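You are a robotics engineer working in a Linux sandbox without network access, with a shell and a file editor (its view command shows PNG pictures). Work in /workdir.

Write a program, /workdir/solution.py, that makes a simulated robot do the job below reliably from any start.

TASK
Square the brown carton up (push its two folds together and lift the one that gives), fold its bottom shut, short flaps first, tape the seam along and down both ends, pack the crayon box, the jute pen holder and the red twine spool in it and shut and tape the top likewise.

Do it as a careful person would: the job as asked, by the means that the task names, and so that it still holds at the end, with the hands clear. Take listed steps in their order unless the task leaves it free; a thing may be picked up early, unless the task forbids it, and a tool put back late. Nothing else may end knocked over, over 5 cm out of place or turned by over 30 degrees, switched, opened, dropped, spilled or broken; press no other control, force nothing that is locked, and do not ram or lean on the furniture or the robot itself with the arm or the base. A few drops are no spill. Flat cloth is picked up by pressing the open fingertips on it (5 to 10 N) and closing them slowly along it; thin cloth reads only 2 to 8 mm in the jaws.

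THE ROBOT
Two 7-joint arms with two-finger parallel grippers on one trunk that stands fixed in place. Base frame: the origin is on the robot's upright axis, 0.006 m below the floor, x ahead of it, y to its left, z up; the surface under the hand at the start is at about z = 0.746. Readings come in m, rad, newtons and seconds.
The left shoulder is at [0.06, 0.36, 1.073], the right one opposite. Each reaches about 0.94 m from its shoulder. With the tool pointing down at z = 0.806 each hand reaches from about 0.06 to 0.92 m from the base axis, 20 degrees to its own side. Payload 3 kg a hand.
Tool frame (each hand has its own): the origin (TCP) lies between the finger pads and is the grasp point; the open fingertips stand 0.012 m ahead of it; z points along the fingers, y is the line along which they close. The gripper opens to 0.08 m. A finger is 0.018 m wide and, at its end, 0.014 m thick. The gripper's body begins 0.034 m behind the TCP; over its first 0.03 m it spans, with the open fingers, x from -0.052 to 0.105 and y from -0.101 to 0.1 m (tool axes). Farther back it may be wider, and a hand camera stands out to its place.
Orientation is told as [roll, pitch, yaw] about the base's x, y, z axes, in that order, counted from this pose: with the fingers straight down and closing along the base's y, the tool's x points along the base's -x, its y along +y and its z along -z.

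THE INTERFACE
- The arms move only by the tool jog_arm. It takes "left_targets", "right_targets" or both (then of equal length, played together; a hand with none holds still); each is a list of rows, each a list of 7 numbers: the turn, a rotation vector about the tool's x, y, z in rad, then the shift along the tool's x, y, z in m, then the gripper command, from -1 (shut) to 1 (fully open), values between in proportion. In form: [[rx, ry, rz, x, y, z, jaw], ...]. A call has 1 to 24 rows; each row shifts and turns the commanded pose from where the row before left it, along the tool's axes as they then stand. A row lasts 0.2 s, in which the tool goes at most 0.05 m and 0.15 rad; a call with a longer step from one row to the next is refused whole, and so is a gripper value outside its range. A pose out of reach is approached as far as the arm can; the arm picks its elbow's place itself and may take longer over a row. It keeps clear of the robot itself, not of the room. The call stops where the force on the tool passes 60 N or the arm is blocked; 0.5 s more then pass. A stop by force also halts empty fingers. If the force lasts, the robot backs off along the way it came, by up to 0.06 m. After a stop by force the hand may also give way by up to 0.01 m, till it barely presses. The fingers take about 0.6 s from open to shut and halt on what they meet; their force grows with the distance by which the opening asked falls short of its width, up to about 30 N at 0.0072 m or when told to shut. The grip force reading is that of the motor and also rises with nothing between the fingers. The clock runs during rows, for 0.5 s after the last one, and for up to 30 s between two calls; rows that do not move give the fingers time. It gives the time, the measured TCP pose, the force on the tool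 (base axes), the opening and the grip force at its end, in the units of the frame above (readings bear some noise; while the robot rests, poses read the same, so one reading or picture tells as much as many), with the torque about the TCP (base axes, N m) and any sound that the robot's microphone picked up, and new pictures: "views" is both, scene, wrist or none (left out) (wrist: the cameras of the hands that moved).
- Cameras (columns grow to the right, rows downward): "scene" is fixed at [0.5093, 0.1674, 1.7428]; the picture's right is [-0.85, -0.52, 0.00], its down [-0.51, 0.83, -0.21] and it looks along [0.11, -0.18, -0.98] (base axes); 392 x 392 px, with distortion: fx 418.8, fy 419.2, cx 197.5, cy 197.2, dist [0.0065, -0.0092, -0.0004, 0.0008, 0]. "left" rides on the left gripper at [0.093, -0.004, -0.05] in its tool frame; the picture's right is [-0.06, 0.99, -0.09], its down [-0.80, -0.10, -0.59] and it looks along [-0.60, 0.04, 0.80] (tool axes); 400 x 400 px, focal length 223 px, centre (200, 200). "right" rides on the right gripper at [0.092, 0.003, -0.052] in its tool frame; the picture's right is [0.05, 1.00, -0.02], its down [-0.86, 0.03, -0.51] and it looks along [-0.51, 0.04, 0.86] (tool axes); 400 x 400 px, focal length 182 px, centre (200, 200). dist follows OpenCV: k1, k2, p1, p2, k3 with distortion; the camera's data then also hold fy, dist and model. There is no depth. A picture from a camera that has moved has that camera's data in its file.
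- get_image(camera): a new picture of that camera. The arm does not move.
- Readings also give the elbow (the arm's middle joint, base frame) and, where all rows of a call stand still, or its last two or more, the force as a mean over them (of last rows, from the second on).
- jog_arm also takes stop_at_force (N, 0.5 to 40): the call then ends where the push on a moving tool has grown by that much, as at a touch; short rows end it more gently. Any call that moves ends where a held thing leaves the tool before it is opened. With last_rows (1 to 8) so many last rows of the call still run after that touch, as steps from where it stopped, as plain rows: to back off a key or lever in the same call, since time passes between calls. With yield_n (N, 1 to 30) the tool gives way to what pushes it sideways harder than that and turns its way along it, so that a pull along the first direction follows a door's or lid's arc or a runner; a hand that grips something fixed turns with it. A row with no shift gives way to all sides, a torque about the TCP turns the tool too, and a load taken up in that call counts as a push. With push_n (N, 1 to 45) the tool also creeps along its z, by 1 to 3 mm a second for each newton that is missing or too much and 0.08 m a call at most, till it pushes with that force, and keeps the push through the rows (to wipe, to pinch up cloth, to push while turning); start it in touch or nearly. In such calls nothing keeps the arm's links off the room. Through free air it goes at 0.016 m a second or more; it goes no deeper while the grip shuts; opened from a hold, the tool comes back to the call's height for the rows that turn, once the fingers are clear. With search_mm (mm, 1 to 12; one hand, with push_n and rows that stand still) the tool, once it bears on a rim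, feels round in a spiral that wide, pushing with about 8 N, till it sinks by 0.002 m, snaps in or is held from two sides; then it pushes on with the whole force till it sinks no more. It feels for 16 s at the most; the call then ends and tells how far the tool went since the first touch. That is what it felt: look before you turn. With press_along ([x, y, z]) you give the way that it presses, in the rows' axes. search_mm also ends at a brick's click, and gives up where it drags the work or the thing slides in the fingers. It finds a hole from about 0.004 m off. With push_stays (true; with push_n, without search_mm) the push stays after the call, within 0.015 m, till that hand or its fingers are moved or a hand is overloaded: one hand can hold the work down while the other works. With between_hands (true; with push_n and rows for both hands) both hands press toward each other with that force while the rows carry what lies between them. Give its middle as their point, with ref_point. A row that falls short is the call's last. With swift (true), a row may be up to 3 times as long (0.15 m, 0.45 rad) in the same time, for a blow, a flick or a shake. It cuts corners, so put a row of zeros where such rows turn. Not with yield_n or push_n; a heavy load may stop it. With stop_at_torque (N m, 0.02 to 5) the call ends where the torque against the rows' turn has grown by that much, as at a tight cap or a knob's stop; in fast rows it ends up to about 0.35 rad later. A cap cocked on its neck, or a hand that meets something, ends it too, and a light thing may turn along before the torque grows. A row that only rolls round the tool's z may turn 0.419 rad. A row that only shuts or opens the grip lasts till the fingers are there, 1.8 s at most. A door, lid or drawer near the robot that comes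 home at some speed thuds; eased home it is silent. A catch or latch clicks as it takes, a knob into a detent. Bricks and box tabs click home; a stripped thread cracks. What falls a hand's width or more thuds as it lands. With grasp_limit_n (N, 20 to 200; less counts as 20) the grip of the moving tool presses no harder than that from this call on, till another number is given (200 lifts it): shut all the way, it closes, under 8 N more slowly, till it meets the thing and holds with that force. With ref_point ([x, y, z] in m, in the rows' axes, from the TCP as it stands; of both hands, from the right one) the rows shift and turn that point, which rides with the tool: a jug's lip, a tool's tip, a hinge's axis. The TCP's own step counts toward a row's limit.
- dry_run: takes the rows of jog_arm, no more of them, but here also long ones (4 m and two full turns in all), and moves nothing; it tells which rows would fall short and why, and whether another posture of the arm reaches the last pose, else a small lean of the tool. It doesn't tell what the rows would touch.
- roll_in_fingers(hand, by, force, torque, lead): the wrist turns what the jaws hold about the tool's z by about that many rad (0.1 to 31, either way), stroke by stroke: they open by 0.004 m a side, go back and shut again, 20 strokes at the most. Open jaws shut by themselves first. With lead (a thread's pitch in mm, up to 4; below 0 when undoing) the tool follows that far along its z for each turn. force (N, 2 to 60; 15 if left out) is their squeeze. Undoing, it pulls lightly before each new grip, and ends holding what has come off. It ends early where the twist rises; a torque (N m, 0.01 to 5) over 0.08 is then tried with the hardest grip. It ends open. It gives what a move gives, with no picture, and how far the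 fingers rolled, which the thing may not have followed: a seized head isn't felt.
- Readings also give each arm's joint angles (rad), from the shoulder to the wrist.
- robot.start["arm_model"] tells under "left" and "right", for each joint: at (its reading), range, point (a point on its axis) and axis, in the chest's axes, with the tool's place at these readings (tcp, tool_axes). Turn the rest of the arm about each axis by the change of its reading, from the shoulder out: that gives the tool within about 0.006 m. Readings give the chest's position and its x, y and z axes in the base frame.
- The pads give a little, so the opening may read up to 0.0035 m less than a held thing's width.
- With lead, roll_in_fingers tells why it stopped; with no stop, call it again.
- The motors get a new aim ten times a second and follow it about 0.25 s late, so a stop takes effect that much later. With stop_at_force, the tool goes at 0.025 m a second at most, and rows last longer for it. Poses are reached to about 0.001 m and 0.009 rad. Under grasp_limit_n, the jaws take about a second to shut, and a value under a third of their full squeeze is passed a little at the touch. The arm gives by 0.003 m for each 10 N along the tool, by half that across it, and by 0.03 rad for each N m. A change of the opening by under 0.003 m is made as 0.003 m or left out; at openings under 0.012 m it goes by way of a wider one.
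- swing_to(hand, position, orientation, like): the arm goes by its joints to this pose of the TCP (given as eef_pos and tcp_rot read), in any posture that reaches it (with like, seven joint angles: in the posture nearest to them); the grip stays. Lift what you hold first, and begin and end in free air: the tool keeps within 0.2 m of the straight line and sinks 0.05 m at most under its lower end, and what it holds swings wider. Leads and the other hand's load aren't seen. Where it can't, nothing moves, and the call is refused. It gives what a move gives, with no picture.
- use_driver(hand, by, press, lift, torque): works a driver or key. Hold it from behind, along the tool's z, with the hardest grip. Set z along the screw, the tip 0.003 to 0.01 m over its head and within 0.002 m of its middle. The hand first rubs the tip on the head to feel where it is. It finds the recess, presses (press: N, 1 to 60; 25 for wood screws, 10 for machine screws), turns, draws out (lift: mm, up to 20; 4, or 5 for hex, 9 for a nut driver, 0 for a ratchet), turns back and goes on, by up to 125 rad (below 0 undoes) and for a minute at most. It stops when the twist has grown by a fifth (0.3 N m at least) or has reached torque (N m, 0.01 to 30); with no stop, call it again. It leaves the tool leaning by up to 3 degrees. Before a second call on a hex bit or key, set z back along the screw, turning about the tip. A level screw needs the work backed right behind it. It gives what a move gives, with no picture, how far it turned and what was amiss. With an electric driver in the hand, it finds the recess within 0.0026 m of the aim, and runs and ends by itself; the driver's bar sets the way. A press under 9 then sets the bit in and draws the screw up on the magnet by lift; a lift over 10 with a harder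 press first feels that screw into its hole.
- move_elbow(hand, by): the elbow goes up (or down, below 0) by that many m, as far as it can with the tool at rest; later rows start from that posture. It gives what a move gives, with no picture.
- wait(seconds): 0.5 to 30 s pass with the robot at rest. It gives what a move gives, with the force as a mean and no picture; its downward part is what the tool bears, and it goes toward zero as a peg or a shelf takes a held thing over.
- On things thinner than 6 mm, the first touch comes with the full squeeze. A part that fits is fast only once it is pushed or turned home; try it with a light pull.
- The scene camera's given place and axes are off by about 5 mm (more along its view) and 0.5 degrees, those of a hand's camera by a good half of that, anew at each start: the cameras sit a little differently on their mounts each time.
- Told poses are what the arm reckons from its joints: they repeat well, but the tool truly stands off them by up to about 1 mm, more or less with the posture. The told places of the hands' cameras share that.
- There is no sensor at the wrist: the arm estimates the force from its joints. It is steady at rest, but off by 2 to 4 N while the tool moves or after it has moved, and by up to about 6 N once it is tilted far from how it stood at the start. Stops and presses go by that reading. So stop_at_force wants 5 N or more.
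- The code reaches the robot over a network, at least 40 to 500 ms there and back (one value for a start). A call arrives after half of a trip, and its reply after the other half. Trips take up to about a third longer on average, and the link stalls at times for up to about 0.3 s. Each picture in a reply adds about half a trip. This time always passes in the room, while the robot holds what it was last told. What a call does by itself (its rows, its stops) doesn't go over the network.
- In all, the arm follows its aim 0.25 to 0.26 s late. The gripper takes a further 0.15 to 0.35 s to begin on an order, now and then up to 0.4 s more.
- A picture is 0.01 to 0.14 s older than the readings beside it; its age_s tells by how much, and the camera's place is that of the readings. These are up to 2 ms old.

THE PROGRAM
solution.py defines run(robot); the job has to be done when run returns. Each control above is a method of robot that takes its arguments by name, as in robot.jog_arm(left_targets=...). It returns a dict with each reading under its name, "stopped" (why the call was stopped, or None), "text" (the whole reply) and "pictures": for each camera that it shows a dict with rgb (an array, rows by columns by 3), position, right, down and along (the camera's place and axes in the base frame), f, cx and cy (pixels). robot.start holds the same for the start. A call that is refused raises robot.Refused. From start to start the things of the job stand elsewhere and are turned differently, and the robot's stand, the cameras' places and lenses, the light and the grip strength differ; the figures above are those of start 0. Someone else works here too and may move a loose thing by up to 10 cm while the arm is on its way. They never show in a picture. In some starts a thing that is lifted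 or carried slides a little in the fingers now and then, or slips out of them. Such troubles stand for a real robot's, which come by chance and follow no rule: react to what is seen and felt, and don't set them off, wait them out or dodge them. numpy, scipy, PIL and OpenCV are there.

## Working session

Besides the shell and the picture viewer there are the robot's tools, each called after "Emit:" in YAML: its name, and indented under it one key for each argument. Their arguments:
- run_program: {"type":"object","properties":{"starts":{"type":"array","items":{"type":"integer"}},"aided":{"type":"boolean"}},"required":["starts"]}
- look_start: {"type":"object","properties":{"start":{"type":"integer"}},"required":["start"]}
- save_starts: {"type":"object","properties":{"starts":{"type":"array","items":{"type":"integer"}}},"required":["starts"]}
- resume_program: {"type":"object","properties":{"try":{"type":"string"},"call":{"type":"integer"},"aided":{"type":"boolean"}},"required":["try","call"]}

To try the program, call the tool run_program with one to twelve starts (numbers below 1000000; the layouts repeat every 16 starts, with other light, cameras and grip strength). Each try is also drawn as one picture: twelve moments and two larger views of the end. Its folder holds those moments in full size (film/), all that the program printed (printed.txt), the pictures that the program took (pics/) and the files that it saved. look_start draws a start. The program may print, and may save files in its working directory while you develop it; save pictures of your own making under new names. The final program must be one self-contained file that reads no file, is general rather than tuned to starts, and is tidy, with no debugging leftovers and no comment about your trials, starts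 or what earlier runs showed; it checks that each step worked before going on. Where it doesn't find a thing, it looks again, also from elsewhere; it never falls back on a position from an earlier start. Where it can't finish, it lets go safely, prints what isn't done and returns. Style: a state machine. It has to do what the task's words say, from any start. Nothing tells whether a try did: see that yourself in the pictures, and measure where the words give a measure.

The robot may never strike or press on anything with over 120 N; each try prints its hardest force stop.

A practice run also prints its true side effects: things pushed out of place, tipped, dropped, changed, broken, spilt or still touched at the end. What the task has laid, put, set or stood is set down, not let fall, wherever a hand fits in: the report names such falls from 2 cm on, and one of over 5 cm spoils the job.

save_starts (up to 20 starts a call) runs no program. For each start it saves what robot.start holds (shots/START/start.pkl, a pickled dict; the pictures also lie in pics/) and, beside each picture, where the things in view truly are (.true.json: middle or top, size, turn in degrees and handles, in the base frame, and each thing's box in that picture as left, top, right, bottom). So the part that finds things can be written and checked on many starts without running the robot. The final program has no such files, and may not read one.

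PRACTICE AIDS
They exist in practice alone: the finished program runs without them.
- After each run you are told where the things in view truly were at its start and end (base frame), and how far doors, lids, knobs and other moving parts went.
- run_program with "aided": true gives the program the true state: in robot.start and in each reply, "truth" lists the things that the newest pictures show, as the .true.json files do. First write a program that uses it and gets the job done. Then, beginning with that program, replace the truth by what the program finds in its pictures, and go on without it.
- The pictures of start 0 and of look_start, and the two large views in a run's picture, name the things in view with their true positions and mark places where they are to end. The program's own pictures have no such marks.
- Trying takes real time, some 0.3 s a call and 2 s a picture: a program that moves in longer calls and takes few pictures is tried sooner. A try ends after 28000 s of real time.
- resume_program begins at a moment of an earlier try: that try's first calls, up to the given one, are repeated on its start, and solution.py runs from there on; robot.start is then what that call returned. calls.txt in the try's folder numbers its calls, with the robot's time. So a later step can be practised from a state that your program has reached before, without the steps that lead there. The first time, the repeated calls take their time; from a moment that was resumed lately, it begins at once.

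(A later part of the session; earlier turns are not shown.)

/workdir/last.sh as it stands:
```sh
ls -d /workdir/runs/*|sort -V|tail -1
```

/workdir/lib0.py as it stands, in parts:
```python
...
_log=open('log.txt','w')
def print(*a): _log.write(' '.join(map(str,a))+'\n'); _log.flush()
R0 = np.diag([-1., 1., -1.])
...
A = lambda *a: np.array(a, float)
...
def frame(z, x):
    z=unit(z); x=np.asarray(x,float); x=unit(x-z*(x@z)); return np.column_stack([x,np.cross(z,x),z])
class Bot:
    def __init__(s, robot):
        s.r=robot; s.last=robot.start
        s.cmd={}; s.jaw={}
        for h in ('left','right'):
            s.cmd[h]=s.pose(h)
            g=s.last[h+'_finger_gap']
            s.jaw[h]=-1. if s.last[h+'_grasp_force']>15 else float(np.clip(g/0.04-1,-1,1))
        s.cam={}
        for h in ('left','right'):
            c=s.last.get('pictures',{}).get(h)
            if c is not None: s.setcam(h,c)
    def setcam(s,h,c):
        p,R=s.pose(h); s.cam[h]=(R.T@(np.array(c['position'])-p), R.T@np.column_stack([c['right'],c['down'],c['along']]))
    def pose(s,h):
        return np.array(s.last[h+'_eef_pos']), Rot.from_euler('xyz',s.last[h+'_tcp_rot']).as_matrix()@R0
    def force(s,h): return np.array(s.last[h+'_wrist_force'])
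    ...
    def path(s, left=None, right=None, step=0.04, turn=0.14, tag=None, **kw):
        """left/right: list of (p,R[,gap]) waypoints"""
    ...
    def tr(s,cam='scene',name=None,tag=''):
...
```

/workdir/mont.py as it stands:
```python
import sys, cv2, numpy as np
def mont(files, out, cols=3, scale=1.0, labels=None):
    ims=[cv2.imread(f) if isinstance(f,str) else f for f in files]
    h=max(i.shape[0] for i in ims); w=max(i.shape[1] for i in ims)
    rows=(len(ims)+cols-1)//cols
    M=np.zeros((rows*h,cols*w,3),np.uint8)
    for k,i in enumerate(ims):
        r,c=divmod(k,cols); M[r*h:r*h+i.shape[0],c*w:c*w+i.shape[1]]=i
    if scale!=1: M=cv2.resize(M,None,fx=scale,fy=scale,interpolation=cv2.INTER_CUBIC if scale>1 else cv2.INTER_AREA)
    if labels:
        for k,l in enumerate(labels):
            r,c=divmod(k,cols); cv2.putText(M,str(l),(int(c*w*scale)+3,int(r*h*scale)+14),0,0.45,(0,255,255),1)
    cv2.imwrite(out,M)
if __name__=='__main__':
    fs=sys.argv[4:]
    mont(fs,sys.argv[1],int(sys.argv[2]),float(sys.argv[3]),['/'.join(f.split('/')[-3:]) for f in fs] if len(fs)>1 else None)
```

View /workdir/v/a.png

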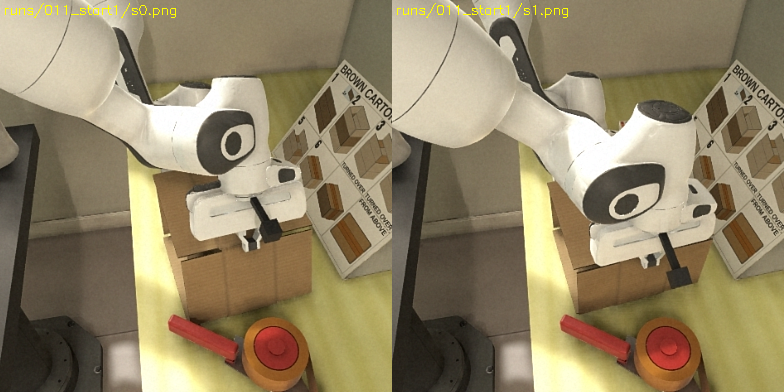

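```bash
cd /workdir && cp e1.py e_square.py
cat > kin.py <<'E'
import numpy as np, pickle
from scipy.spatial.transform import Rotation as Rot
def rodr(a,t):
    K=np.array([[0,-a[2],a[1]],[a[2],0,-a[0]],[-a[1],a[0],0]]); return np.eye(3)+np.sin(t)*K+(1-np.cos(t))*K@K
class Arm:
    def __init__(s,start,h):
        m=start['arm_model'][h]; c=np.array(start['chest position'])
        s.q0=np.array(m['at']); s.pt=np.array(m['point'])+c; s.ax=np.array(m['axis']); s.ax/=np.linalg.norm(s.ax,axis=1)[:,None]
        s.tcp=np.array(m['tcp'])+c; s.R=Rot.from_matrix(np.array(m['tool_axes']).T).as_matrix(); s.lo,s.hi=np.array(m['range']).T
        s.nom=np.array([0,0.2,0,2.2,0,1.2,-0.78])
    def fk(s,q):
        R=np.eye(3); t=np.zeros(3); P=[];Ax=[]
        for i in range(7):
            P.append(R@s.pt[i]+t); Ax.append(R@s.ax[i])
            r=rodr(s.ax[i],q[i]-s.q0[i]); t=t+R@(s.pt[i]-r@s.pt[i]); R=R@r
        return R@s.tcp+t,R@s.R,np.array(P),np.array(Ax)
    def ik(s,p,R,q,it=30,null=0.0):
        q=np.array(q,float)
        for k in range(it):
            p0,R0,P,Ax=s.fk(q); e=np.r_[p-p0,0.3*Rot.from_matrix(R@R0.T).as_rotvec()]
            if np.linalg.norm(e)<2e-4 and k>0: break
            J=np.vstack([np.cross(Ax,p0-P).T,0.3*Ax.T]); Ji=J.T@np.linalg.inv(J@J.T+1e-4*np.eye(6))
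            dq=Ji@e+(np.eye(7)-Ji@J)@(s.nom-q)*(null if k==0 else 0)
            q=np.clip(q+dq*min(1,0.3/np.abs(dq).max()),s.lo,s.hi)
        return q,np.linalg.norm(e)
    def follow(s,q,p,R,null=0.0):
        p0,R0,_,_=s.fk(q); rv=Rot.from_matrix(R0.T@R).as_rotvec(); n=int(max(np.linalg.norm(p-p0)/0.04,np.linalg.norm(rv)/0.14))+1; worst=0
        for k in range(1,n+1):
            q,e=s.ik(p0+(p-p0)*k/n,R0@Rot.from_rotvec(rv*k/n).as_matrix(),q,null=null); worst=max(worst,e)
        return q,worst
E
python3 - <<'E'
from kin import *
exec(open('lib0.py').read().replace("def print(*a)","def _p(*a)"))
d=pickle.load(open('shots/1/start.pkl','rb'))
a=Arm(d,'right')
for null in (0,0.05):
    q=a.q0
    g=np.radians(-38); gx=A(np.cos(g),np.sin(g),0)
    for p,R in ((A(.5595,-.33,.927),frame(-Z,-gx)),(A(.5595,-.33,.777),frame(-Z,-gx)),(A(.5595,-.33,1.046),frame(-Z,-gx)),(A(.55,-.36,1.05),frame(A(0,1,0),Z))):
        q,e=a.follow(q,p,R,null); print(null,q.round(2),round(e,4))
print('true [0.2 0.46 -0.12 2.36 0.16 0.33 0.61] [0.25 -0.11 -0.18 2.26 -0.02 0.99 0.74] [-0.09 0.3 -0.38 2.13 1.28 1.95 0.64]')
for x in (A(0,-1,0),A(0,1,0),Z,-Z):
    q,e=a.follow(a.q0,A(.52,-.13,.9),frame(A(1,0,0),x)); print(x,q.round(2),round(e,4))
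for s in range(16):
    d=pickle.load(open(f'shots/{s}/start.pkl','rb')); o=[]
    for h in ('left','right'):
        c=d['pictures'][h]; R=Rot.from_euler('xyz',d[h+'_tcp_rot']).as_matrix()@R0
        o+=[(R.T@(c['position']-d[h+'_eef_pos'])).round(3),(R.T@c['along']).round(2)]
    print(*o)
E
```

```text
0 [ 0.27  0.08 -0.21  2.38  0.03  0.68  0.7 ] 0.0
0 [ 0.22  0.46 -0.13  2.36  0.18  0.33  0.59] 0.0
0 [ 0.3  -0.12 -0.24  2.27 -0.03  0.99  0.75] 0.0
0 [-0.02  0.31 -0.45  2.13  1.3   1.96  0.64] 0.0
0.05 [ 0.19  0.08 -0.13  2.38  0.02  0.68  0.71] 0.0
0.05 [ 0.17  0.45 -0.09  2.37  0.12  0.33  0.64] 0.0
0.05 [ 0.21 -0.11 -0.15  2.27 -0.02  0.99  0.74] 0.0
0.05 [-0.2   0.29 -0.26  2.14  1.27  1.92  0.65] 0.0
true [0.2 0.46 -0.12 2.36 0.16 0.33 0.61] [0.25 -0.11 -0.18 2.26 -0.02 0.99 0.74] [-0.09 0.3 -0.38 2.13 1.28 1.95 0.64]
[ 0. -1.  0.] [ 0.67  0.32  0.04  2.62 -2.43  1.43  1.43] 0.0
[0. 1. 0.] [ 1.7   1.18 -0.75  2.6   0.93 -0.58  2.08] 0.2284
[0. 0. 1.] [-0.95  1.44  1.1   2.68  2.83  1.75 -1.25] 0.1472
[-0. -0. -1.] [-0.76  1.    1.14  2.71 -2.86  1.78  2.08] 0.1901
[ 0.092 -0.003 -0.05 ] [-0.6   0.04  0.8 ] [ 0.092  0.003 -0.051] [-0.51  0.04  0.86]
[ 0.089  0.003 -0.049] [-0.55 -0.01  0.83] [ 0.086  0.003 -0.052] [-0.58 -0.07  0.81]
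[ 0.091  0.005 -0.048] [-0.5   0.    0.86] [ 0.087 -0.002 -0.047] [-0.5   0.01  0.87]
[ 0.083 -0.002 -0.048] [-0.57 -0.06  0.82] [ 0.085 -0.    -0.049] [-0.59  0.02  0.81]
[ 0.091 -0.002 -0.05 ] [-0.61  0.02  0.79] [ 0.088  0.006 -0.052] [-0.58  0.03  0.82]
[ 0.084 -0.004 -0.048] [-0.53 -0.05  0.85] [ 0.093 -0.003 -0.049] [-0.6  -0.04  0.8 ]
[ 0.094 -0.001 -0.053] [-0.62 -0.01  0.78] [ 0.085  0.003 -0.05 ] [-0.55  0.05  0.83]
[ 0.086  0.004 -0.05 ] [-0.6   0.07  0.8 ] [ 0.088 -0.006 -0.048] [-0.53 -0.04  0.85]
[ 0.089 -0.001 -0.049] [-0.61 -0.04  0.79] [ 0.091  0.006 -0.051] [-0.62  0.03  0.79]
[ 0.093  0.003 -0.05 ] [-0.52  0.    0.85] [ 0.084 -0.003 -0.047] [-0.63  0.06  0.78]
[ 0.087  0.005 -0.049] [-0.52 -0.03  0.86] [ 0.086  0.002 -0.047] [-0.55 -0.06  0.83]
[ 0.094  0.003 -0.052] [-0.6  -0.02  0.8 ] [ 0.089 -0.006 -0.049] [-0.59 -0.02  0.81]
[ 0.091  0.002 -0.052] [-0.62  0.01  0.79] [ 0.09   0.    -0.051] [-0.56 -0.01  0.83]
[ 0.087 -0.002 -0.048] [-0.52  0.07  0.85] [ 0.095  0.005 -0.052] [-0.51 -0.06  0.86]
[ 0.094  0.004 -0.051] [-0.54  0.01  0.84] [ 0.092 -0.004 -0.049] [-0.52  0.06  0.85]
[ 0.088 -0.003 -0.049] [-0.59 -0.05  0.81] [ 0.092 -0.001 -0.048] [-0.6  -0.07  0.8 ]
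```

```bash
cd /workdir
cat > e1.py <<'E'
def run(robot):
    b=Bot(robot); b.verbose=1
    zt=0.747; C=A(0.622,-0.12,zt); a=np.radians(-86); u=A(np.cos(a),np.sin(a),0); v=np.cross(Z,u)
    b.path(left=[(b.cmd['left'][0]-u*0.03+Z*0.02,None),(b.cmd['left'][0]-u*0.05+Z*0.15,None)],right=[(b.cmd['right'][0]+u*0.04+Z*0.02,None),(b.cmd['right'][0]+u*0.06+Z*0.05,None)],tag='off'); b.tr()
    def press(pt,n,lean,deg,gap):
        # fingertips on a face with outward normal n, wrist leaning to `lean`, camera on the lean side
        t=np.radians(deg); R=frame(-n*np.cos(t)-lean*np.sin(t),lean)
        return (pt-R@A(0.009,0,0.012),R,gap)
    def sq(c,ax,half,lean,deg=25,gap=0.03): return press(c-ax*half,-ax,lean,deg,gap),press(c+ax*half,ax,lean,deg,gap)
    def two(L,**k): return b.path(left=[l[0] for l in L],right=[l[1] for l in L],**k)
    c=C+Z*0.118
    two([sq(c+Z*0.04,u,0.16,Z),sq(c,u,0.13,Z)],tag='pre')
    two([sq(c,u,0.109,Z)],step=0.005,tag='sq');b.tr(None)
    c2=A(0.60,0.0,zt+0.118); u2=A(0,-1,0); v2=A(1,0,0)
    two([sq(c+Z*0.01,u,0.109,Z),sq(c2+Z*0.01,u2,0.109,Z),sq(c2,u2,0.109,Z),sq(c2,u2,0.13,Z)],step=0.01,tag='moved');b.tr(None)
    ln=lambda d: -v2*np.cos(np.radians(d))+Z*np.sin(np.radians(d))
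    two([sq(c2,u2,0.13,ln(45)),sq(c2,u2,0.13,ln(10))],tag='pre2')
    two([sq(c2,u2,0.109,ln(10))],step=0.005,tag='sq');b.tr(name='s0')
    c3=A(0.63,0,zt+0.128)
    two([sq(c2+Z*0.08,u2,0.109,ln(10))]+[sq(c2+Z*0.08,u2,0.109,ln(10+d)) for d in range(10,91,10)]+[sq(c3+Z*0.01,u2,0.109,ln(100))],step=0.02,turn=0.1,tag='turned');b.tr(None)
    two([sq(c3,u2,0.109,ln(100)),sq(c3,u2,0.13,ln(100))],step=0.004,tag='down');T=b.tr(name='s1')
    for n,t in T.items():
        if 'now' in t: print(n,t['centre'],t['pivot'],t['axis'])
E
cat lib0.py e1.py > solution.py
```

```text
(no output)
```

Emit:
resume_program:
  try: "011_start1"
  call: 19
  aided: true

```text
start 1: the program ran to its end; ended at 61 s after 12 calls; force stops 0; side effects: none; picture: runs/012_start1/film.png
truly, at the start (base frame, m): brown carton middle [0.614, 0.016, 0.749], turned -86.0 degrees; crayon box middle [0.757, 0.284, 0.76], turned -97.0 degrees; brown carton inside top [0.567, 0.013, 0.825], turned -86.0 degrees; jute pen holder middle [0.503, 0.285, 0.783], turned 88.0 degrees; red twine spool middle [0.667, 0.366, 0.768], turned -141.0 degrees; brown carton back bottom flap middle [0.534, -0.14, 0.758], turned to 0.0 degrees (shut 90.0, open 0.0); brown carton front bottom flap middle [0.523, 0.01, 0.749], turned to 0.0 degrees (shut 90.0, open 0.0); brown carton left bottom flap middle [0.524, 0.045, 0.755], turned to 0.0 degrees (shut 90.0, open 0.0); brown carton right bottom flap middle [0.54, -0.174, 0.751], turned to -0.0 degrees (shut 90.0, open 0.0); brown carton back wall middle [0.625, -0.133, 0.758], turned to 178.0 degrees (shut 90.0, open 0.0); brown carton left wall middle [0.611, 0.051, 0.755], turned to 2.0 degrees (shut 90.0, open 0.0); brown carton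 right wall middle [0.627, -0.168, 0.751], turned to 2.0 degrees (shut 90.0, open 0.0); brown carton back top flap middle [0.716, -0.127, 0.758], turned to 0.0 degrees (shut 90.0, open 0.0); brown carton front top flap middle [0.705, 0.023, 0.749], turned to 0.0 degrees (shut 90.0, open 0.0); brown carton left top flap middle [0.699, 0.058, 0.755], turned to 0.0 degrees (shut 90.0, open 0.0); brown carton right top flap middle [0.714, -0.162, 0.751], turned to -0.0 degrees (shut 90.0, open 0.0)
truly, at the end (base frame, m): brown carton middle [0.622, -0.098, 0.749], turned -84.0 degrees; crayon box middle [0.757, 0.284, 0.76], turned -97.0 degrees; brown carton inside top [0.575, -0.103, 0.825], turned -84.0 degrees; jute pen holder middle [0.503, 0.285, 0.783], turned 88.0 degrees; red twine spool middle [0.667, 0.366, 0.768], turned -141.0 degrees; brown carton back wall middle [0.633, -0.206, 0.856], turned to 136.4 degrees (shut 90.0, open 0.0); brown carton back top flap middle [0.723, -0.197, 0.856], turned to 0.0 degrees (shut 90.0, open 0.0); brown carton back bottom flap middle [0.542, -0.216, 0.856], turned to 0.0 degrees (shut 90.0, open 0.0); brown carton right wall middle [0.638, -0.263, 0.801], turned to 43.6 degrees (shut 90.0, open 0.0); brown carton right top flap middle [0.725, -0.254, 0.801], turned to -0.0 degrees (shut 90.0, open 0.0); brown carton left wall middle [0.616, -0.042, 0.804], turned to 43.6 degrees (shut 90.0, open 0.0); brown carton left top flap middle [0.703, -0.033, 0.804], turned to 0.0 degrees (shut 90.0, open 0.0); brown carton front top flap middle [0.712, -0.089, 0.749], turned to 0.1 degrees (shut 90.0, open 0.0); brown carton left bottom flap middle [0.529, -0.05, 0.804], turned to 0.0 degrees (shut 90.0, open 0.0); brown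 carton front bottom flap middle [0.531, -0.108, 0.749], turned to 0.1 degrees (shut 90.0, open 0.0); red tape gun middle [0.602, -0.341, 0.776], turned -38.0 degrees
truly, parts that move: brown carton back bottom flap turns from 90 (shut) to 0 (open) degrees: 0 at the start, 0 to 0 on the way, 0 at the end; brown carton front bottom flap turns from 90 (shut) to 0 (open) degrees: 0 at the start, 0 to 0.1 on the way, 0.1 at the end; brown carton left bottom flap turns from 90 (shut) to 0 (open) degrees: 0 at the start, 0 to 0 on the way, 0 at the end; brown carton right bottom flap turns from 90 (shut) to 0 (open) degrees: -0 at the start, -0 to -0 on the way, -0 at the end; brown carton back wall turns from 90 (shut) to 0 (open) degrees: 178 at the start, 66.6 to 178 on the way, 136.4 at the end; brown carton left wall turns from 90 (shut) to 0 (open) degrees: 2 at the start, 2 to 113.4 on the way, 43.6 at the end; brown carton right wall turns from 90 (shut) to 0 (open) degrees: 2 at the start, 2 to 113.4 on the way, 43.6 at the end; brown carton back top flap turns from 90 (shut) to 0 (open) degrees: 0 at the start, 0 to 0 on the way, 0 at the end
```

```bash
cd /workdir; R=$(./last.sh); cat $R/log.txt | sed 's/T=\[[^]]*\]//g; s/gap=[0-9.]*//g; s/  */ /g'; tail -1 $R/calls.txt;  python3 mont.py v/a.png 2 1 $R/s?.png
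```

```text
[off] t=41 | l [0.6065 0.1235 0.9117] e=[0.3 0.7 0.1] r=0.1 F=[0.7, 0.0, -0.2] q=[-0.38 0.41 0.74 2.17 0.16 0.52 -1.32] | r [ 0.6361 -0.3035 0.9495] e=[-0.6 -0.1 0. ] r=0.0 F=[-1.1, -0.2, -0.1] q=[ 0.22 0.24 -0.11 2.09 -0.09 0.82 -1.46] 
TRUTH BB=0.0 LB=0.0 RB=-0.0 BT=0.0 FT=0.1 LT=0.0 RT=-0.0 BW=126.2 LW=53.8 RW=53.8 brown carton:[0.622, -0.119, 0.749] yaw -86.0 tilt 0
[pre] t=47 | l [0.6083 0.0512 0.8846] e=[-3.6 26.9 22.7] r=31.3 F=[0.8, 1.3, -0.1] q=[-0.49 1.09 0.78 1.78 -2.02 -0.46 -2.05] | r [ 0.6346 -0.2813 0.8921] e=[ 2.5 -17. 30.2] r=39.6 F=[0.6, -3.5, 1.6] q=[-1.47 1.73 1.33 2.21 -1.11 0.58 -3.64] 
[sq] t=49 | l [0.6181 0.0323 0.8833] e=[ 4.7 28.9 21.4] r=31.2 F=[1.4, -0.1, 1.1] q=[-0.42 1.1 0.75 1.72 -2.01 -0.46 -2.01] | r [ 0.645 -0.2636 0.8894] e=[ 14.4 -20.2 27.5] r=39.5 F=[0.5, -3.4, -0.5] q=[-1.4 1.67 1.31 2.18 -1.06 0.51 -3.65] 
TRUTH BB=0.0 LB=0.0 RB=-0.0 BT=0.0 FT=0.1 LT=0.0 RT=-0.0 BW=131.4 LW=48.6 RW=48.6 brown carton:[0.622, -0.099, 0.749] yaw -84.0 tilt 0
[moved] t=53 | l [0.5535 0.158 0.8944] e=[-46.5 13.3 32.5] r=31.2 F=[1.6, -0.2, 1.1] q=[-0.79 1.03 0.83 1.98 -2.25 -0.57 -2.02] | r [ 0.6752 -0.1641 0.8872] e=[ 75.2 -19.4 25.3] r=39.5 F=[2.0, -0.5, 0.1] q=[-1.06 1.49 1.21 2.07 -1.13 0.22 -3.37] 
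TRUTH BB=0.0 FB=0.1 LB=0.0 RB=-0.0 BT=0.0 FT=0.1 LT=0.0 RT=-0.0 BW=134.5 LW=45.5 RW=45.5 brown carton:[0.622, -0.098, 0.749] yaw -84.0 tilt 0
[pre2] t=54 stopped in row 2 (left hand): the arm was blocked (forearm on something outside); the comm | l [0.5528 0.1561 0.8941] e=[-50.2 11.4 29.6] r=99.2 F=[2.2, 1.2, 0.7] q=[-0.83 1.04 0.87 2.01 -2.26 -0.51 -2.1 ] | r [ 0.6755 -0.1649 0.8873] e=[ 72.5 -20.2 22.8] r=100.4 F=[0.4, -0.1, -0.7] q=[-1.04 1.44 1.18 2.07 -1.19 0.16 -3.36] ['the left forearm leant on something, up to 18 N', 'stops so far: 1']
[sq] t=56 stopped in row 2 (left hand): the arm was blocked; the commanded pose is now the measured | l [0.5556 0.1558 0.8962] e=[-47.4 32.1 31.7] r=97.0 F=[1.4, -0.7, 0.9] q=[-0.83 1.04 0.87 2.01 -2.26 -0.5 -2.12] | r [ 0.6743 -0.1634 0.8868] e=[ 71.3 -39.7 22.3] r=98.0 F=[0.1, -1.5, -2.0] q=[-1.04 1.44 1.18 2.07 -1.21 0.14 -3.38] ['the left forearm leant on something, up to 47 N', 'hardest press of base, trunk or arm so far: 41 N', 'stops so far: 2']
TRUTH s0 BB=0.0 FB=0.1 LB=0.0 BT=0.0 FT=0.1 LT=0.0 RT=-0.0 BW=135.3 LW=44.8 RW=44.8 brown carton:[0.622, -0.098, 0.749] yaw -84.0 tilt 0
[turned] t=58 stopped in row 2 (left hand): the arm was blocked; the commanded pose is now the measured | l [0.5569 0.1537 0.8996] e=[-45.5 30. -43.4] r=65.9 F=[1.1, 0.3, 1.6] q=[-0.82 1. 0.85 2.04 -2.17 -0.5 -2.24] | r [ 0.6736 -0.1633 0.8883] e=[ 71.2 -39.6 -54.7] r=69.2 F=[1.4, -1.2, 0.0] q=[-1.04 1.45 1.18 2.08 -1.22 0.14 -3.4 ] ['the left forearm leant on something, up to 42 N', 'hardest press of base, trunk or arm so far: 41 N', 'stops so far: 3']
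TRUTH BB=0.0 FB=0.1 LB=0.0 BT=0.0 FT=0.1 LT=0.0 RT=-0.0 BW=135.3 LW=44.8 RW=44.8 brown carton:[0.622, -0.098, 0.749] yaw -84.0 tilt 0
[down] t=60 stopped in row 6 (left hand): the arm was blocked; the commanded pose is now the measured | l [0.5713 0.1401 0.9057] e=[-58.2 5.9 33.7] r=17.5 F=[1.1, -0.6, 1.4] q=[-0.75 1.06 0.89 1.87 -2.4 -0.56 -2.01] | r [ 0.6632 -0.1549 0.8854] e=[ 33.7 -20.7 13.4] r=26.1 F=[-0.4, -0.6, 0.4] q=[-1.09 1.58 1.25 2.09 -1.13 0.28 -3.62] ['the left forearm leant on something, up to 27 N', 'hardest press of base, trunk or arm so far: 41 N', 'stops so far: 4']
TRUTH s1 BB=0.0 FB=0.1 LB=0.0 BT=0.0 FT=0.1 LT=0.0 RT=-0.0 BW=136.4 LW=43.6 RW=43.6 brown carton:[0.622, -0.098, 0.749] yaw -84.0 tilt 0
back wall [0.633, -0.206, 0.856] [0.644, -0.316, 0.854] [-0.99, -0.1, 0.0]
back top flap [0.723, -0.197, 0.856] [0.685, -0.201, 0.856] [-0.1, 0.99, 0.0]
back bottom flap [0.542, -0.216, 0.856] [0.58, -0.212, 0.856] [0.1, -0.99, 0.0]
right wall [0.638, -0.263, 0.801] [0.633, -0.208, 0.75] [-0.99, -0.1, 0.0]
right top flap [0.725, -0.254, 0.801] [0.687, -0.258, 0.801] [0.07, -0.72, 0.69]
left wall [0.616, -0.042, 0.804] [0.621, -0.097, 0.854] [-0.99, -0.1, 0.0]
left top flap [0.703, -0.033, 0.804] [0.665, -0.037, 0.804] [-0.07, 0.72, -0.69]
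front top flap [0.712, -0.089, 0.749] [0.674, -0.093, 0.749] [0.1, -0.99, 0.0]
left bottom flap [0.529, -0.05, 0.804] [0.567, -0.047, 0.804] [0.07, -0.72, 0.69]
front bottom flap [0.531, -0.108, 0.749] [0.569, -0.104, 0.749] [-0.1, 0.99, 0.0]
31 60.7 s get_image
```

View /workdir/v/a.png

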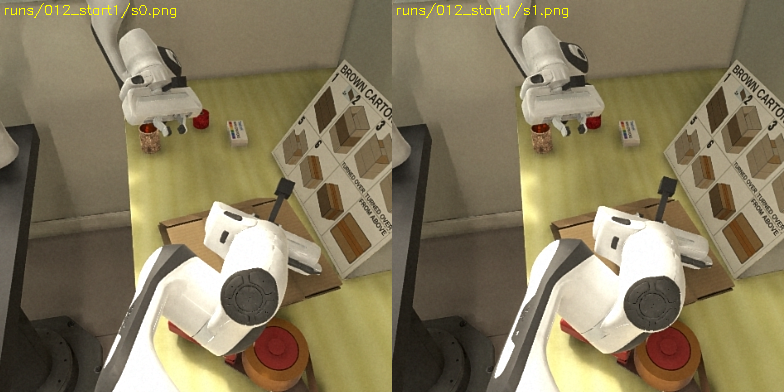

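```bash
cd /workdir && ls && cat lib0.py && cat e_square.py
```

```text
e1.py
e_square.py
geo.py
kin.py
last.sh
lib0.py
log.txt
mont.py
montr.py
pics
runs
shots
solution.py
start0
tr.py
v
import numpy as np, cv2, pickle, time
from scipy.spatial.transform import Rotation as Rot
np.set_printoptions(precision=4, suppress=True, linewidth=160)
_log=open('log.txt','w')
def print(*a): _log.write(' '.join(map(str,a))+'\n'); _log.flush()
R0 = np.diag([-1., 1., -1.])
Z = np.array([0., 0., 1.])
A = lambda *a: np.array(a, float)
def unit(v): v=np.asarray(v,float); return v/np.linalg.norm(v)
def rot(axis, deg): return Rot.from_rotvec(unit(axis)*np.radians(deg)).as_matrix()
def frame(z, x):
    z=unit(z); x=np.asarray(x,float); x=unit(x-z*(x@z)); return np.column_stack([x,np.cross(z,x),z])
class Bot:
    def __init__(s, robot):
        s.r=robot; s.last=robot.start
        s.cmd={}; s.jaw={}
        for h in ('left','right'):
            s.cmd[h]=s.pose(h)
            g=s.last[h+'_finger_gap']
            s.jaw[h]=-1. if s.last[h+'_grasp_force']>15 else float(np.clip(g/0.04-1,-1,1))
        s.cam={}
        for h in ('left','right'):
            c=s.last.get('pictures',{}).get(h)
            if c is not None: s.setcam(h,c)
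    def setcam(s,h,c):
        p,R=s.pose(h); s.cam[h]=(R.T@(np.array(c['position'])-p), R.T@np.column_stack([c['right'],c['down'],c['along']]))
    def pose(s,h):
        return np.array(s.last[h+'_eef_pos']), Rot.from_euler('xyz',s.last[h+'_tcp_rot']).as_matrix()@R0
    def force(s,h): return np.array(s.last[h+'_wrist_force'])
    def sync(s,hs=('left','right')):
        for h in hs: s.cmd[h]=s.pose(h)
    def show(s,tag='',hs=('left','right')):
        L=s.last
        o=f"[{tag}] t={L['t']:.0f} {(L['stopped'] or '')[:90]}"
        for h in hs:
            p,R=s.pose(h)
            o+=f" | {h[0]} {p} e={((p-s.cmd[h][0])*1000).round(1)} r={np.degrees(Rot.from_matrix(R@s.cmd[h][1].T).magnitude()):.1f} F={L[h+'_wrist_force']} gap={L[h+'_finger_gap']}"
            if getattr(s,'verbose',0): o+=f" T={L[h+'_wrist_torque']} q={np.round(L[h+'_joint angles'],2)}"
        ex=[l for l in L['text'].split('\n') if not l.startswith(('left','right','t:','chest','stopped'))]
        print(o, ex if ex else '')
    def path(s, left=None, right=None, step=0.04, turn=0.14, tag=None, **kw):
        """left/right: list of (p,R[,gap]) waypoints"""
        W={h:w for h,w in (('left',left),('right',right)) if w}
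        n=max(len(w) for w in W.values())
        rows={h:[] for h in W}; poses={h:[] for h in W}; cur={h:s.cmd[h] for h in W}; jaw=dict(s.jaw)
        for i in range(n):
            seg={}; m=1
            for h,w in W.items():
                t=w[min(i,len(w)-1)]
                p=cur[h][0] if t[0] is None else np.array(t[0],float); R=cur[h][1] if t[1] is None else t[1]
                if len(t)>2 and t[2] is not None: jaw[h]=float(np.clip(t[2]/0.04-1,-1,1))
                rv=Rot.from_matrix(cur[h][1].T@R).as_rotvec()
                seg[h]=(cur[h][0],cur[h][1],p-cur[h][0],rv)
                m=max(m,int(np.ceil(np.linalg.norm(p-cur[h][0])/step-1e-6)),int(np.ceil(np.linalg.norm(rv)/turn-1e-6)))
            for h,(p0,R0_,dp,rv) in seg.items():
                for k in range(1,m+1):
                    p=p0+dp*k/m; R=R0_@Rot.from_rotvec(rv*k/m).as_matrix()
                    rows[h].append([*map(float,rv/m),*map(float,cur[h][1].T@(p-cur[h][0])),jaw[h]])
                    cur[h]=(p,R); poses[h].append((p,R,jaw[h]))
        N=len(next(iter(rows.values())))
        for a in range(0,N,24):
            s.last=s.r.jog_arm(**{h+'_targets':rows[h][a:a+24] for h in W},**kw)
            for h in W:
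                p,R,j=poses[h][min(a+24,N)-1]; s.cmd[h]=(p,R); s.jaw[h]=j
            if s.last['stopped']:
                s.show(tag or 'STOP'); s.sync(W); return s.last
        if tag: s.show(tag,getattr(s,'hs',None) or list(W))
        if 'push_n' in kw or 'yield_n' in kw: s.sync(W)
        return s.last
    def go(s,h,p=None,R=None,gap=None,**kw): return s.path(**{h:[(p,R,gap)]},**kw)
    def grip(s,h,gap,**kw): return s.path(**{h:[(None,None,gap)]*3},**kw)
    def pic(s,c,name=None):
        r=s.r.get_image(camera=c); P=r['pictures'][c]
        if name:
            cv2.imwrite(name+'.png',P['rgb'][:,:,::-1]); pickle.dump((P,r.get('truth')),open(name+'.pkl','wb'))
        s.truth=r.get('truth')
        if c!='scene' and c not in s.cam: s.setcam(c,P)
        return P
    def campose(s,h,eye,at,down):
        """tool pose that puts the camera at eye, looking at `at`"""
        cp,cR=s.cam[h]; z=unit(np.array(at)-eye); d=np.array(down,float); d=unit(d-z*(d@z))
        R=np.column_stack([np.cross(d,z),d,z])@cR.T
        U,_,Vt=np.linalg.svd(R); R=U@Vt
        return np.array(eye)-R@cp,R
    def tr(s,cam='scene',name=None,tag=''):
        if cam: s.pic(cam,name); T=s.truth
        else: T=s.last.get('truth')
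        if isinstance(T,dict): T=T['things']
        s.T={t['name'].replace('brown carton ',''):t for t in T}
        o=[]
        for n,t in s.T.items():
            if 'now' in t: o.append(''.join(w[0] for w in n.split()[:2]).upper()+f"={t['now']}")
        o.sort(key=lambda x:x[1]+x[0])
        for n in getattr(s,'names',('brown carton',)):
            t=s.T.get(n)
            if t: o.append(f"{n}:{t.get('centre',t.get('top'))} yaw {t.get('yaw')} tilt {t.get('tilt')}")
        print('TRUTH',tag or name or '',' '.join(o)); return s.T
def run(robot):
    b=Bot(robot)
    zt=0.747; C=A(0.614,0.016,zt); a=np.radians(-86); u=A(np.cos(a),np.sin(a),0); v=np.cross(Z,u)
    P=lambda U,V,H: C+u*U+v*V+Z*H
    def tilt2(side,deg): # camera outward
        t=np.radians(deg); return frame(-Z*np.cos(t)-side*u*np.sin(t), side*u*np.cos(t)-Z*np.sin(t))
    edge=A(-0.009,0,0.012)
    def W(side,deg,U,H):
        R=tilt2(side,deg); return (P(U,0,H)-R@edge,R,0)
    def both(ang,d,tl,extra=0):
        t=np.radians(ang); U=0.11+0.15*np.cos(t)+0.0035*np.sin(t); H=0.001+0.15*(np.sin(t)-0.035)
        sh=0.8*0.15*(1-np.cos(t))
        e=unit([U+0.11,H]); k=np.radians(tl); hl=0.001+0.018*np.sin(k)
        blk=A(0.043*np.cos(k)-0.055*np.sin(k), hl+0.043*np.sin(k)+0.055*np.cos(k))
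        ul=min(-0.0035*np.sin(t), (blk[1]-0.0035)/np.tan(t)-0.0035/np.sin(t)-blk[0])
        return W(-1,tl,-0.11+ul+d+sh,hl), W(1,-np.clip((ang-60)*0.5,0,30),U-e[0]*d+sh,H-e[1]*d*0.6)
    b.path(left=[W(-1,0,-0.13,0.2),W(-1,0,-0.118,0.02),W(-1,0,-0.118,0.001)],right=[W(1,0,0.275,0.2),W(1,0,0.268,0.02),W(1,0,0.268,0.001)],tag='above')
    for seq in ([(2,0.018,0),(5,0.018,0),(10,0.012,0),(15,0.008,0),(20,0.006,0),(30,0.005,0),(40,0.004,0)],[(50,.003,0)],[(60,.003,5)],[(70,.003,10)],[(80,.003,15)],[(90,.003,20)],[(100,.003,22)],[(110,.003,22)],[(105,.0,22)],[(100,.0,22)],[(90,.0,22)],[(80,.0,22)],[(70,-0.01,22)]):
        L=[both(*q) for q in seq]
        b.path(left=[l[0] for l in L],right=[l[1] for l in L],step=0.005,tag=f'a{seq[-1][0]}');b.tr(None)
        if seq[-1][0]==110: b.pic('scene','s0')
    for k in range(2):
        b.last=robot.wait(seconds=5); b.tr(None)
    b.pic('scene','s1')
```

```bash
cd /workdir && cat kin.py geo.py tr.py && cat e1.py && ls runs
```

```text
import numpy as np, pickle
from scipy.spatial.transform import Rotation as Rot
def rodr(a,t):
    K=np.array([[0,-a[2],a[1]],[a[2],0,-a[0]],[-a[1],a[0],0]]); return np.eye(3)+np.sin(t)*K+(1-np.cos(t))*K@K
class Arm:
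    def __init__(s,start,h):
        m=start['arm_model'][h]; c=np.array(start['chest position'])
        s.q0=np.array(m['at']); s.pt=np.array(m['point'])+c; s.ax=np.array(m['axis']); s.ax/=np.linalg.norm(s.ax,axis=1)[:,None]
        s.tcp=np.array(m['tcp'])+c; s.R=Rot.from_matrix(np.array(m['tool_axes']).T).as_matrix(); s.lo,s.hi=np.array(m['range']).T
        s.nom=np.array([0,0.2,0,2.2,0,1.2,-0.78])
    def fk(s,q):
        R=np.eye(3); t=np.zeros(3); P=[];Ax=[]
        for i in range(7):
            P.append(R@s.pt[i]+t); Ax.append(R@s.ax[i])
            r=rodr(s.ax[i],q[i]-s.q0[i]); t=t+R@(s.pt[i]-r@s.pt[i]); R=R@r
        return R@s.tcp+t,R@s.R,np.array(P),np.array(Ax)
    def ik(s,p,R,q,it=30,null=0.0):
        q=np.array(q,float)
        for k in range(it):
            p0,R0,P,Ax=s.fk(q); e=np.r_[p-p0,0.3*Rot.from_matrix(R@R0.T).as_rotvec()]
            if np.linalg.norm(e)<2e-4 and k>0: break
            J=np.vstack([np.cross(Ax,p0-P).T,0.3*Ax.T]); Ji=J.T@np.linalg.inv(J@J.T+1e-4*np.eye(6))
            dq=Ji@e+(np.eye(7)-Ji@J)@(s.nom-q)*(null if k==0 else 0)
            q=np.clip(q+dq*min(1,0.3/np.abs(dq).max()),s.lo,s.hi)
        return q,np.linalg.norm(e)
    def follow(s,q,p,R,null=0.0):
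        p0,R0,_,_=s.fk(q); rv=Rot.from_matrix(R0.T@R).as_rotvec(); n=int(max(np.linalg.norm(p-p0)/0.04,np.linalg.norm(rv)/0.14))+1; worst=0
        for k in range(1,n+1):
            q,e=s.ik(p0+(p-p0)*k/n,R0@Rot.from_rotvec(rv*k/n).as_matrix(),q,null=null); worst=max(worst,e)
        return q,worst
import numpy as np, cv2, pickle
def project(P,X):
    X=np.asarray(X,float); d=X-P['position']; z=d@P['along']; x=d@P['right']/z; y=d@P['down']/z
    if P.get('dist') is not None:
        k1,k2,p1,p2,k3=P['dist']; r=x*x+y*y; s=1+k1*r+k2*r*r+k3*r**3
        x,y=x*s+2*p1*x*y+p2*(r+2*x*x), y*s+p1*(r+2*y*y)+2*p2*x*y
    return np.stack([P['cx']+P['f']*x-0.5,P['cy']+P.get('fy',P['f'])*y-0.5],-1)
def ortho(P,O,ex,ey,xr,yr,res):
    xs=np.arange(xr[0],xr[1],res); ys=np.arange(yr[1],yr[0],-res)
    X=O+xs[None,:,None]*ex+ys[:,None,None]*ey
    uv=project(P,X).astype(np.float32)
    return cv2.remap(P['rgb'],uv[...,0],uv[...,1],cv2.INTER_CUBIC)[:,:,::-1].copy()
def grid(im,xr,yr,res,step=0.02):
    o=im.copy()
    for x in np.arange(np.ceil(xr[0]/step)*step,xr[1],step):
        c=int(round((x-xr[0])/res)); cv2.line(o,(c,0),(c,im.shape[0]),(255,0,0),1); cv2.putText(im,f'{x*1000:.0f}',(c+1,10),0,0.35,(255,0,0),1)
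    for y in np.arange(np.ceil(yr[0]/step)*step,yr[1],step):
        r=int(round((yr[1]-y)/res)); cv2.line(o,(0,r),(im.shape[1],r),(255,0,0),1); cv2.putText(im,f'{y*1000:.0f}',(1,r-1),0,0.35,(255,0,0),1)
    return cv2.addWeighted(im,0.7,o,0.3,0)
import json,pickle,numpy as np
def truth(s):
    T={}
    for c in ('scene','left','right'):
        for t in json.load(open(f'shots/{s}/pics/000_{c}.true.json'))['things']:
            T[t['name']]=t
    return T
if __name__=='__main__':
    names=set()
    for s in range(16): names|=set(truth(s))
    for n in sorted(names):
        print('==',n)
        for s in range(16):
            t=truth(s).get(n)
            if t and (s<3 or 'flap' not in n): print(s,{k:v for k,v in t.items() if k not in('name','box','moves','shut_open')})
def run(robot):
    b=Bot(robot); b.verbose=1
    zt=0.747; C=A(0.622,-0.12,zt); a=np.radians(-86); u=A(np.cos(a),np.sin(a),0); v=np.cross(Z,u)
    b.path(left=[(b.cmd['left'][0]-u*0.03+Z*0.02,None),(b.cmd['left'][0]-u*0.05+Z*0.15,None)],right=[(b.cmd['right'][0]+u*0.04+Z*0.02,None),(b.cmd['right'][0]+u*0.06+Z*0.05,None)],tag='off'); b.tr()
    def press(pt,n,lean,deg,gap):
        # fingertips on a face with outward normal n, wrist leaning to `lean`, camera on the lean side
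        t=np.radians(deg); R=frame(-n*np.cos(t)-lean*np.sin(t),lean)
        return (pt-R@A(0.009,0,0.012),R,gap)
    def sq(c,ax,half,lean,deg=25,gap=0.03): return press(c-ax*half,-ax,lean,deg,gap),press(c+ax*half,ax,lean,deg,gap)
    def two(L,**k): return b.path(left=[l[0] for l in L],right=[l[1] for l in L],**k)
    c=C+Z*0.118
    two([sq(c+Z*0.04,u,0.16,Z),sq(c,u,0.13,Z)],tag='pre')
    two([sq(c,u,0.109,Z)],step=0.005,tag='sq');b.tr(None)
    c2=A(0.60,0.0,zt+0.118); u2=A(0,-1,0); v2=A(1,0,0)
    two([sq(c+Z*0.01,u,0.109,Z),sq(c2+Z*0.01,u2,0.109,Z),sq(c2,u2,0.109,Z),sq(c2,u2,0.13,Z)],step=0.01,tag='moved');b.tr(None)
    ln=lambda d: -v2*np.cos(np.radians(d))+Z*np.sin(np.radians(d))
    two([sq(c2,u2,0.13,ln(45)),sq(c2,u2,0.13,ln(10))],tag='pre2')
    two([sq(c2,u2,0.109,ln(10))],step=0.005,tag='sq');b.tr(name='s0')
    c3=A(0.63,0,zt+0.128)
    two([sq(c2+Z*0.08,u2,0.109,ln(10))]+[sq(c2+Z*0.08,u2,0.109,ln(10+d)) for d in range(10,91,10)]+[sq(c3+Z*0.01,u2,0.109,ln(100))],step=0.02,turn=0.1,tag='turned');b.tr(None)
    two([sq(c3,u2,0.109,ln(100)),sq(c3,u2,0.13,ln(100))],step=0.004,tag='down');T=b.tr(name='s1')
    for n,t in T.items():
        if 'now' in t: print(n,t['centre'],t['pivot'],t['axis'])
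002_start0
003_start1
004_start1
005_start1
006_start1
007_start1
008_start1
009_start1
010_start1
011_start1
012_start1
```

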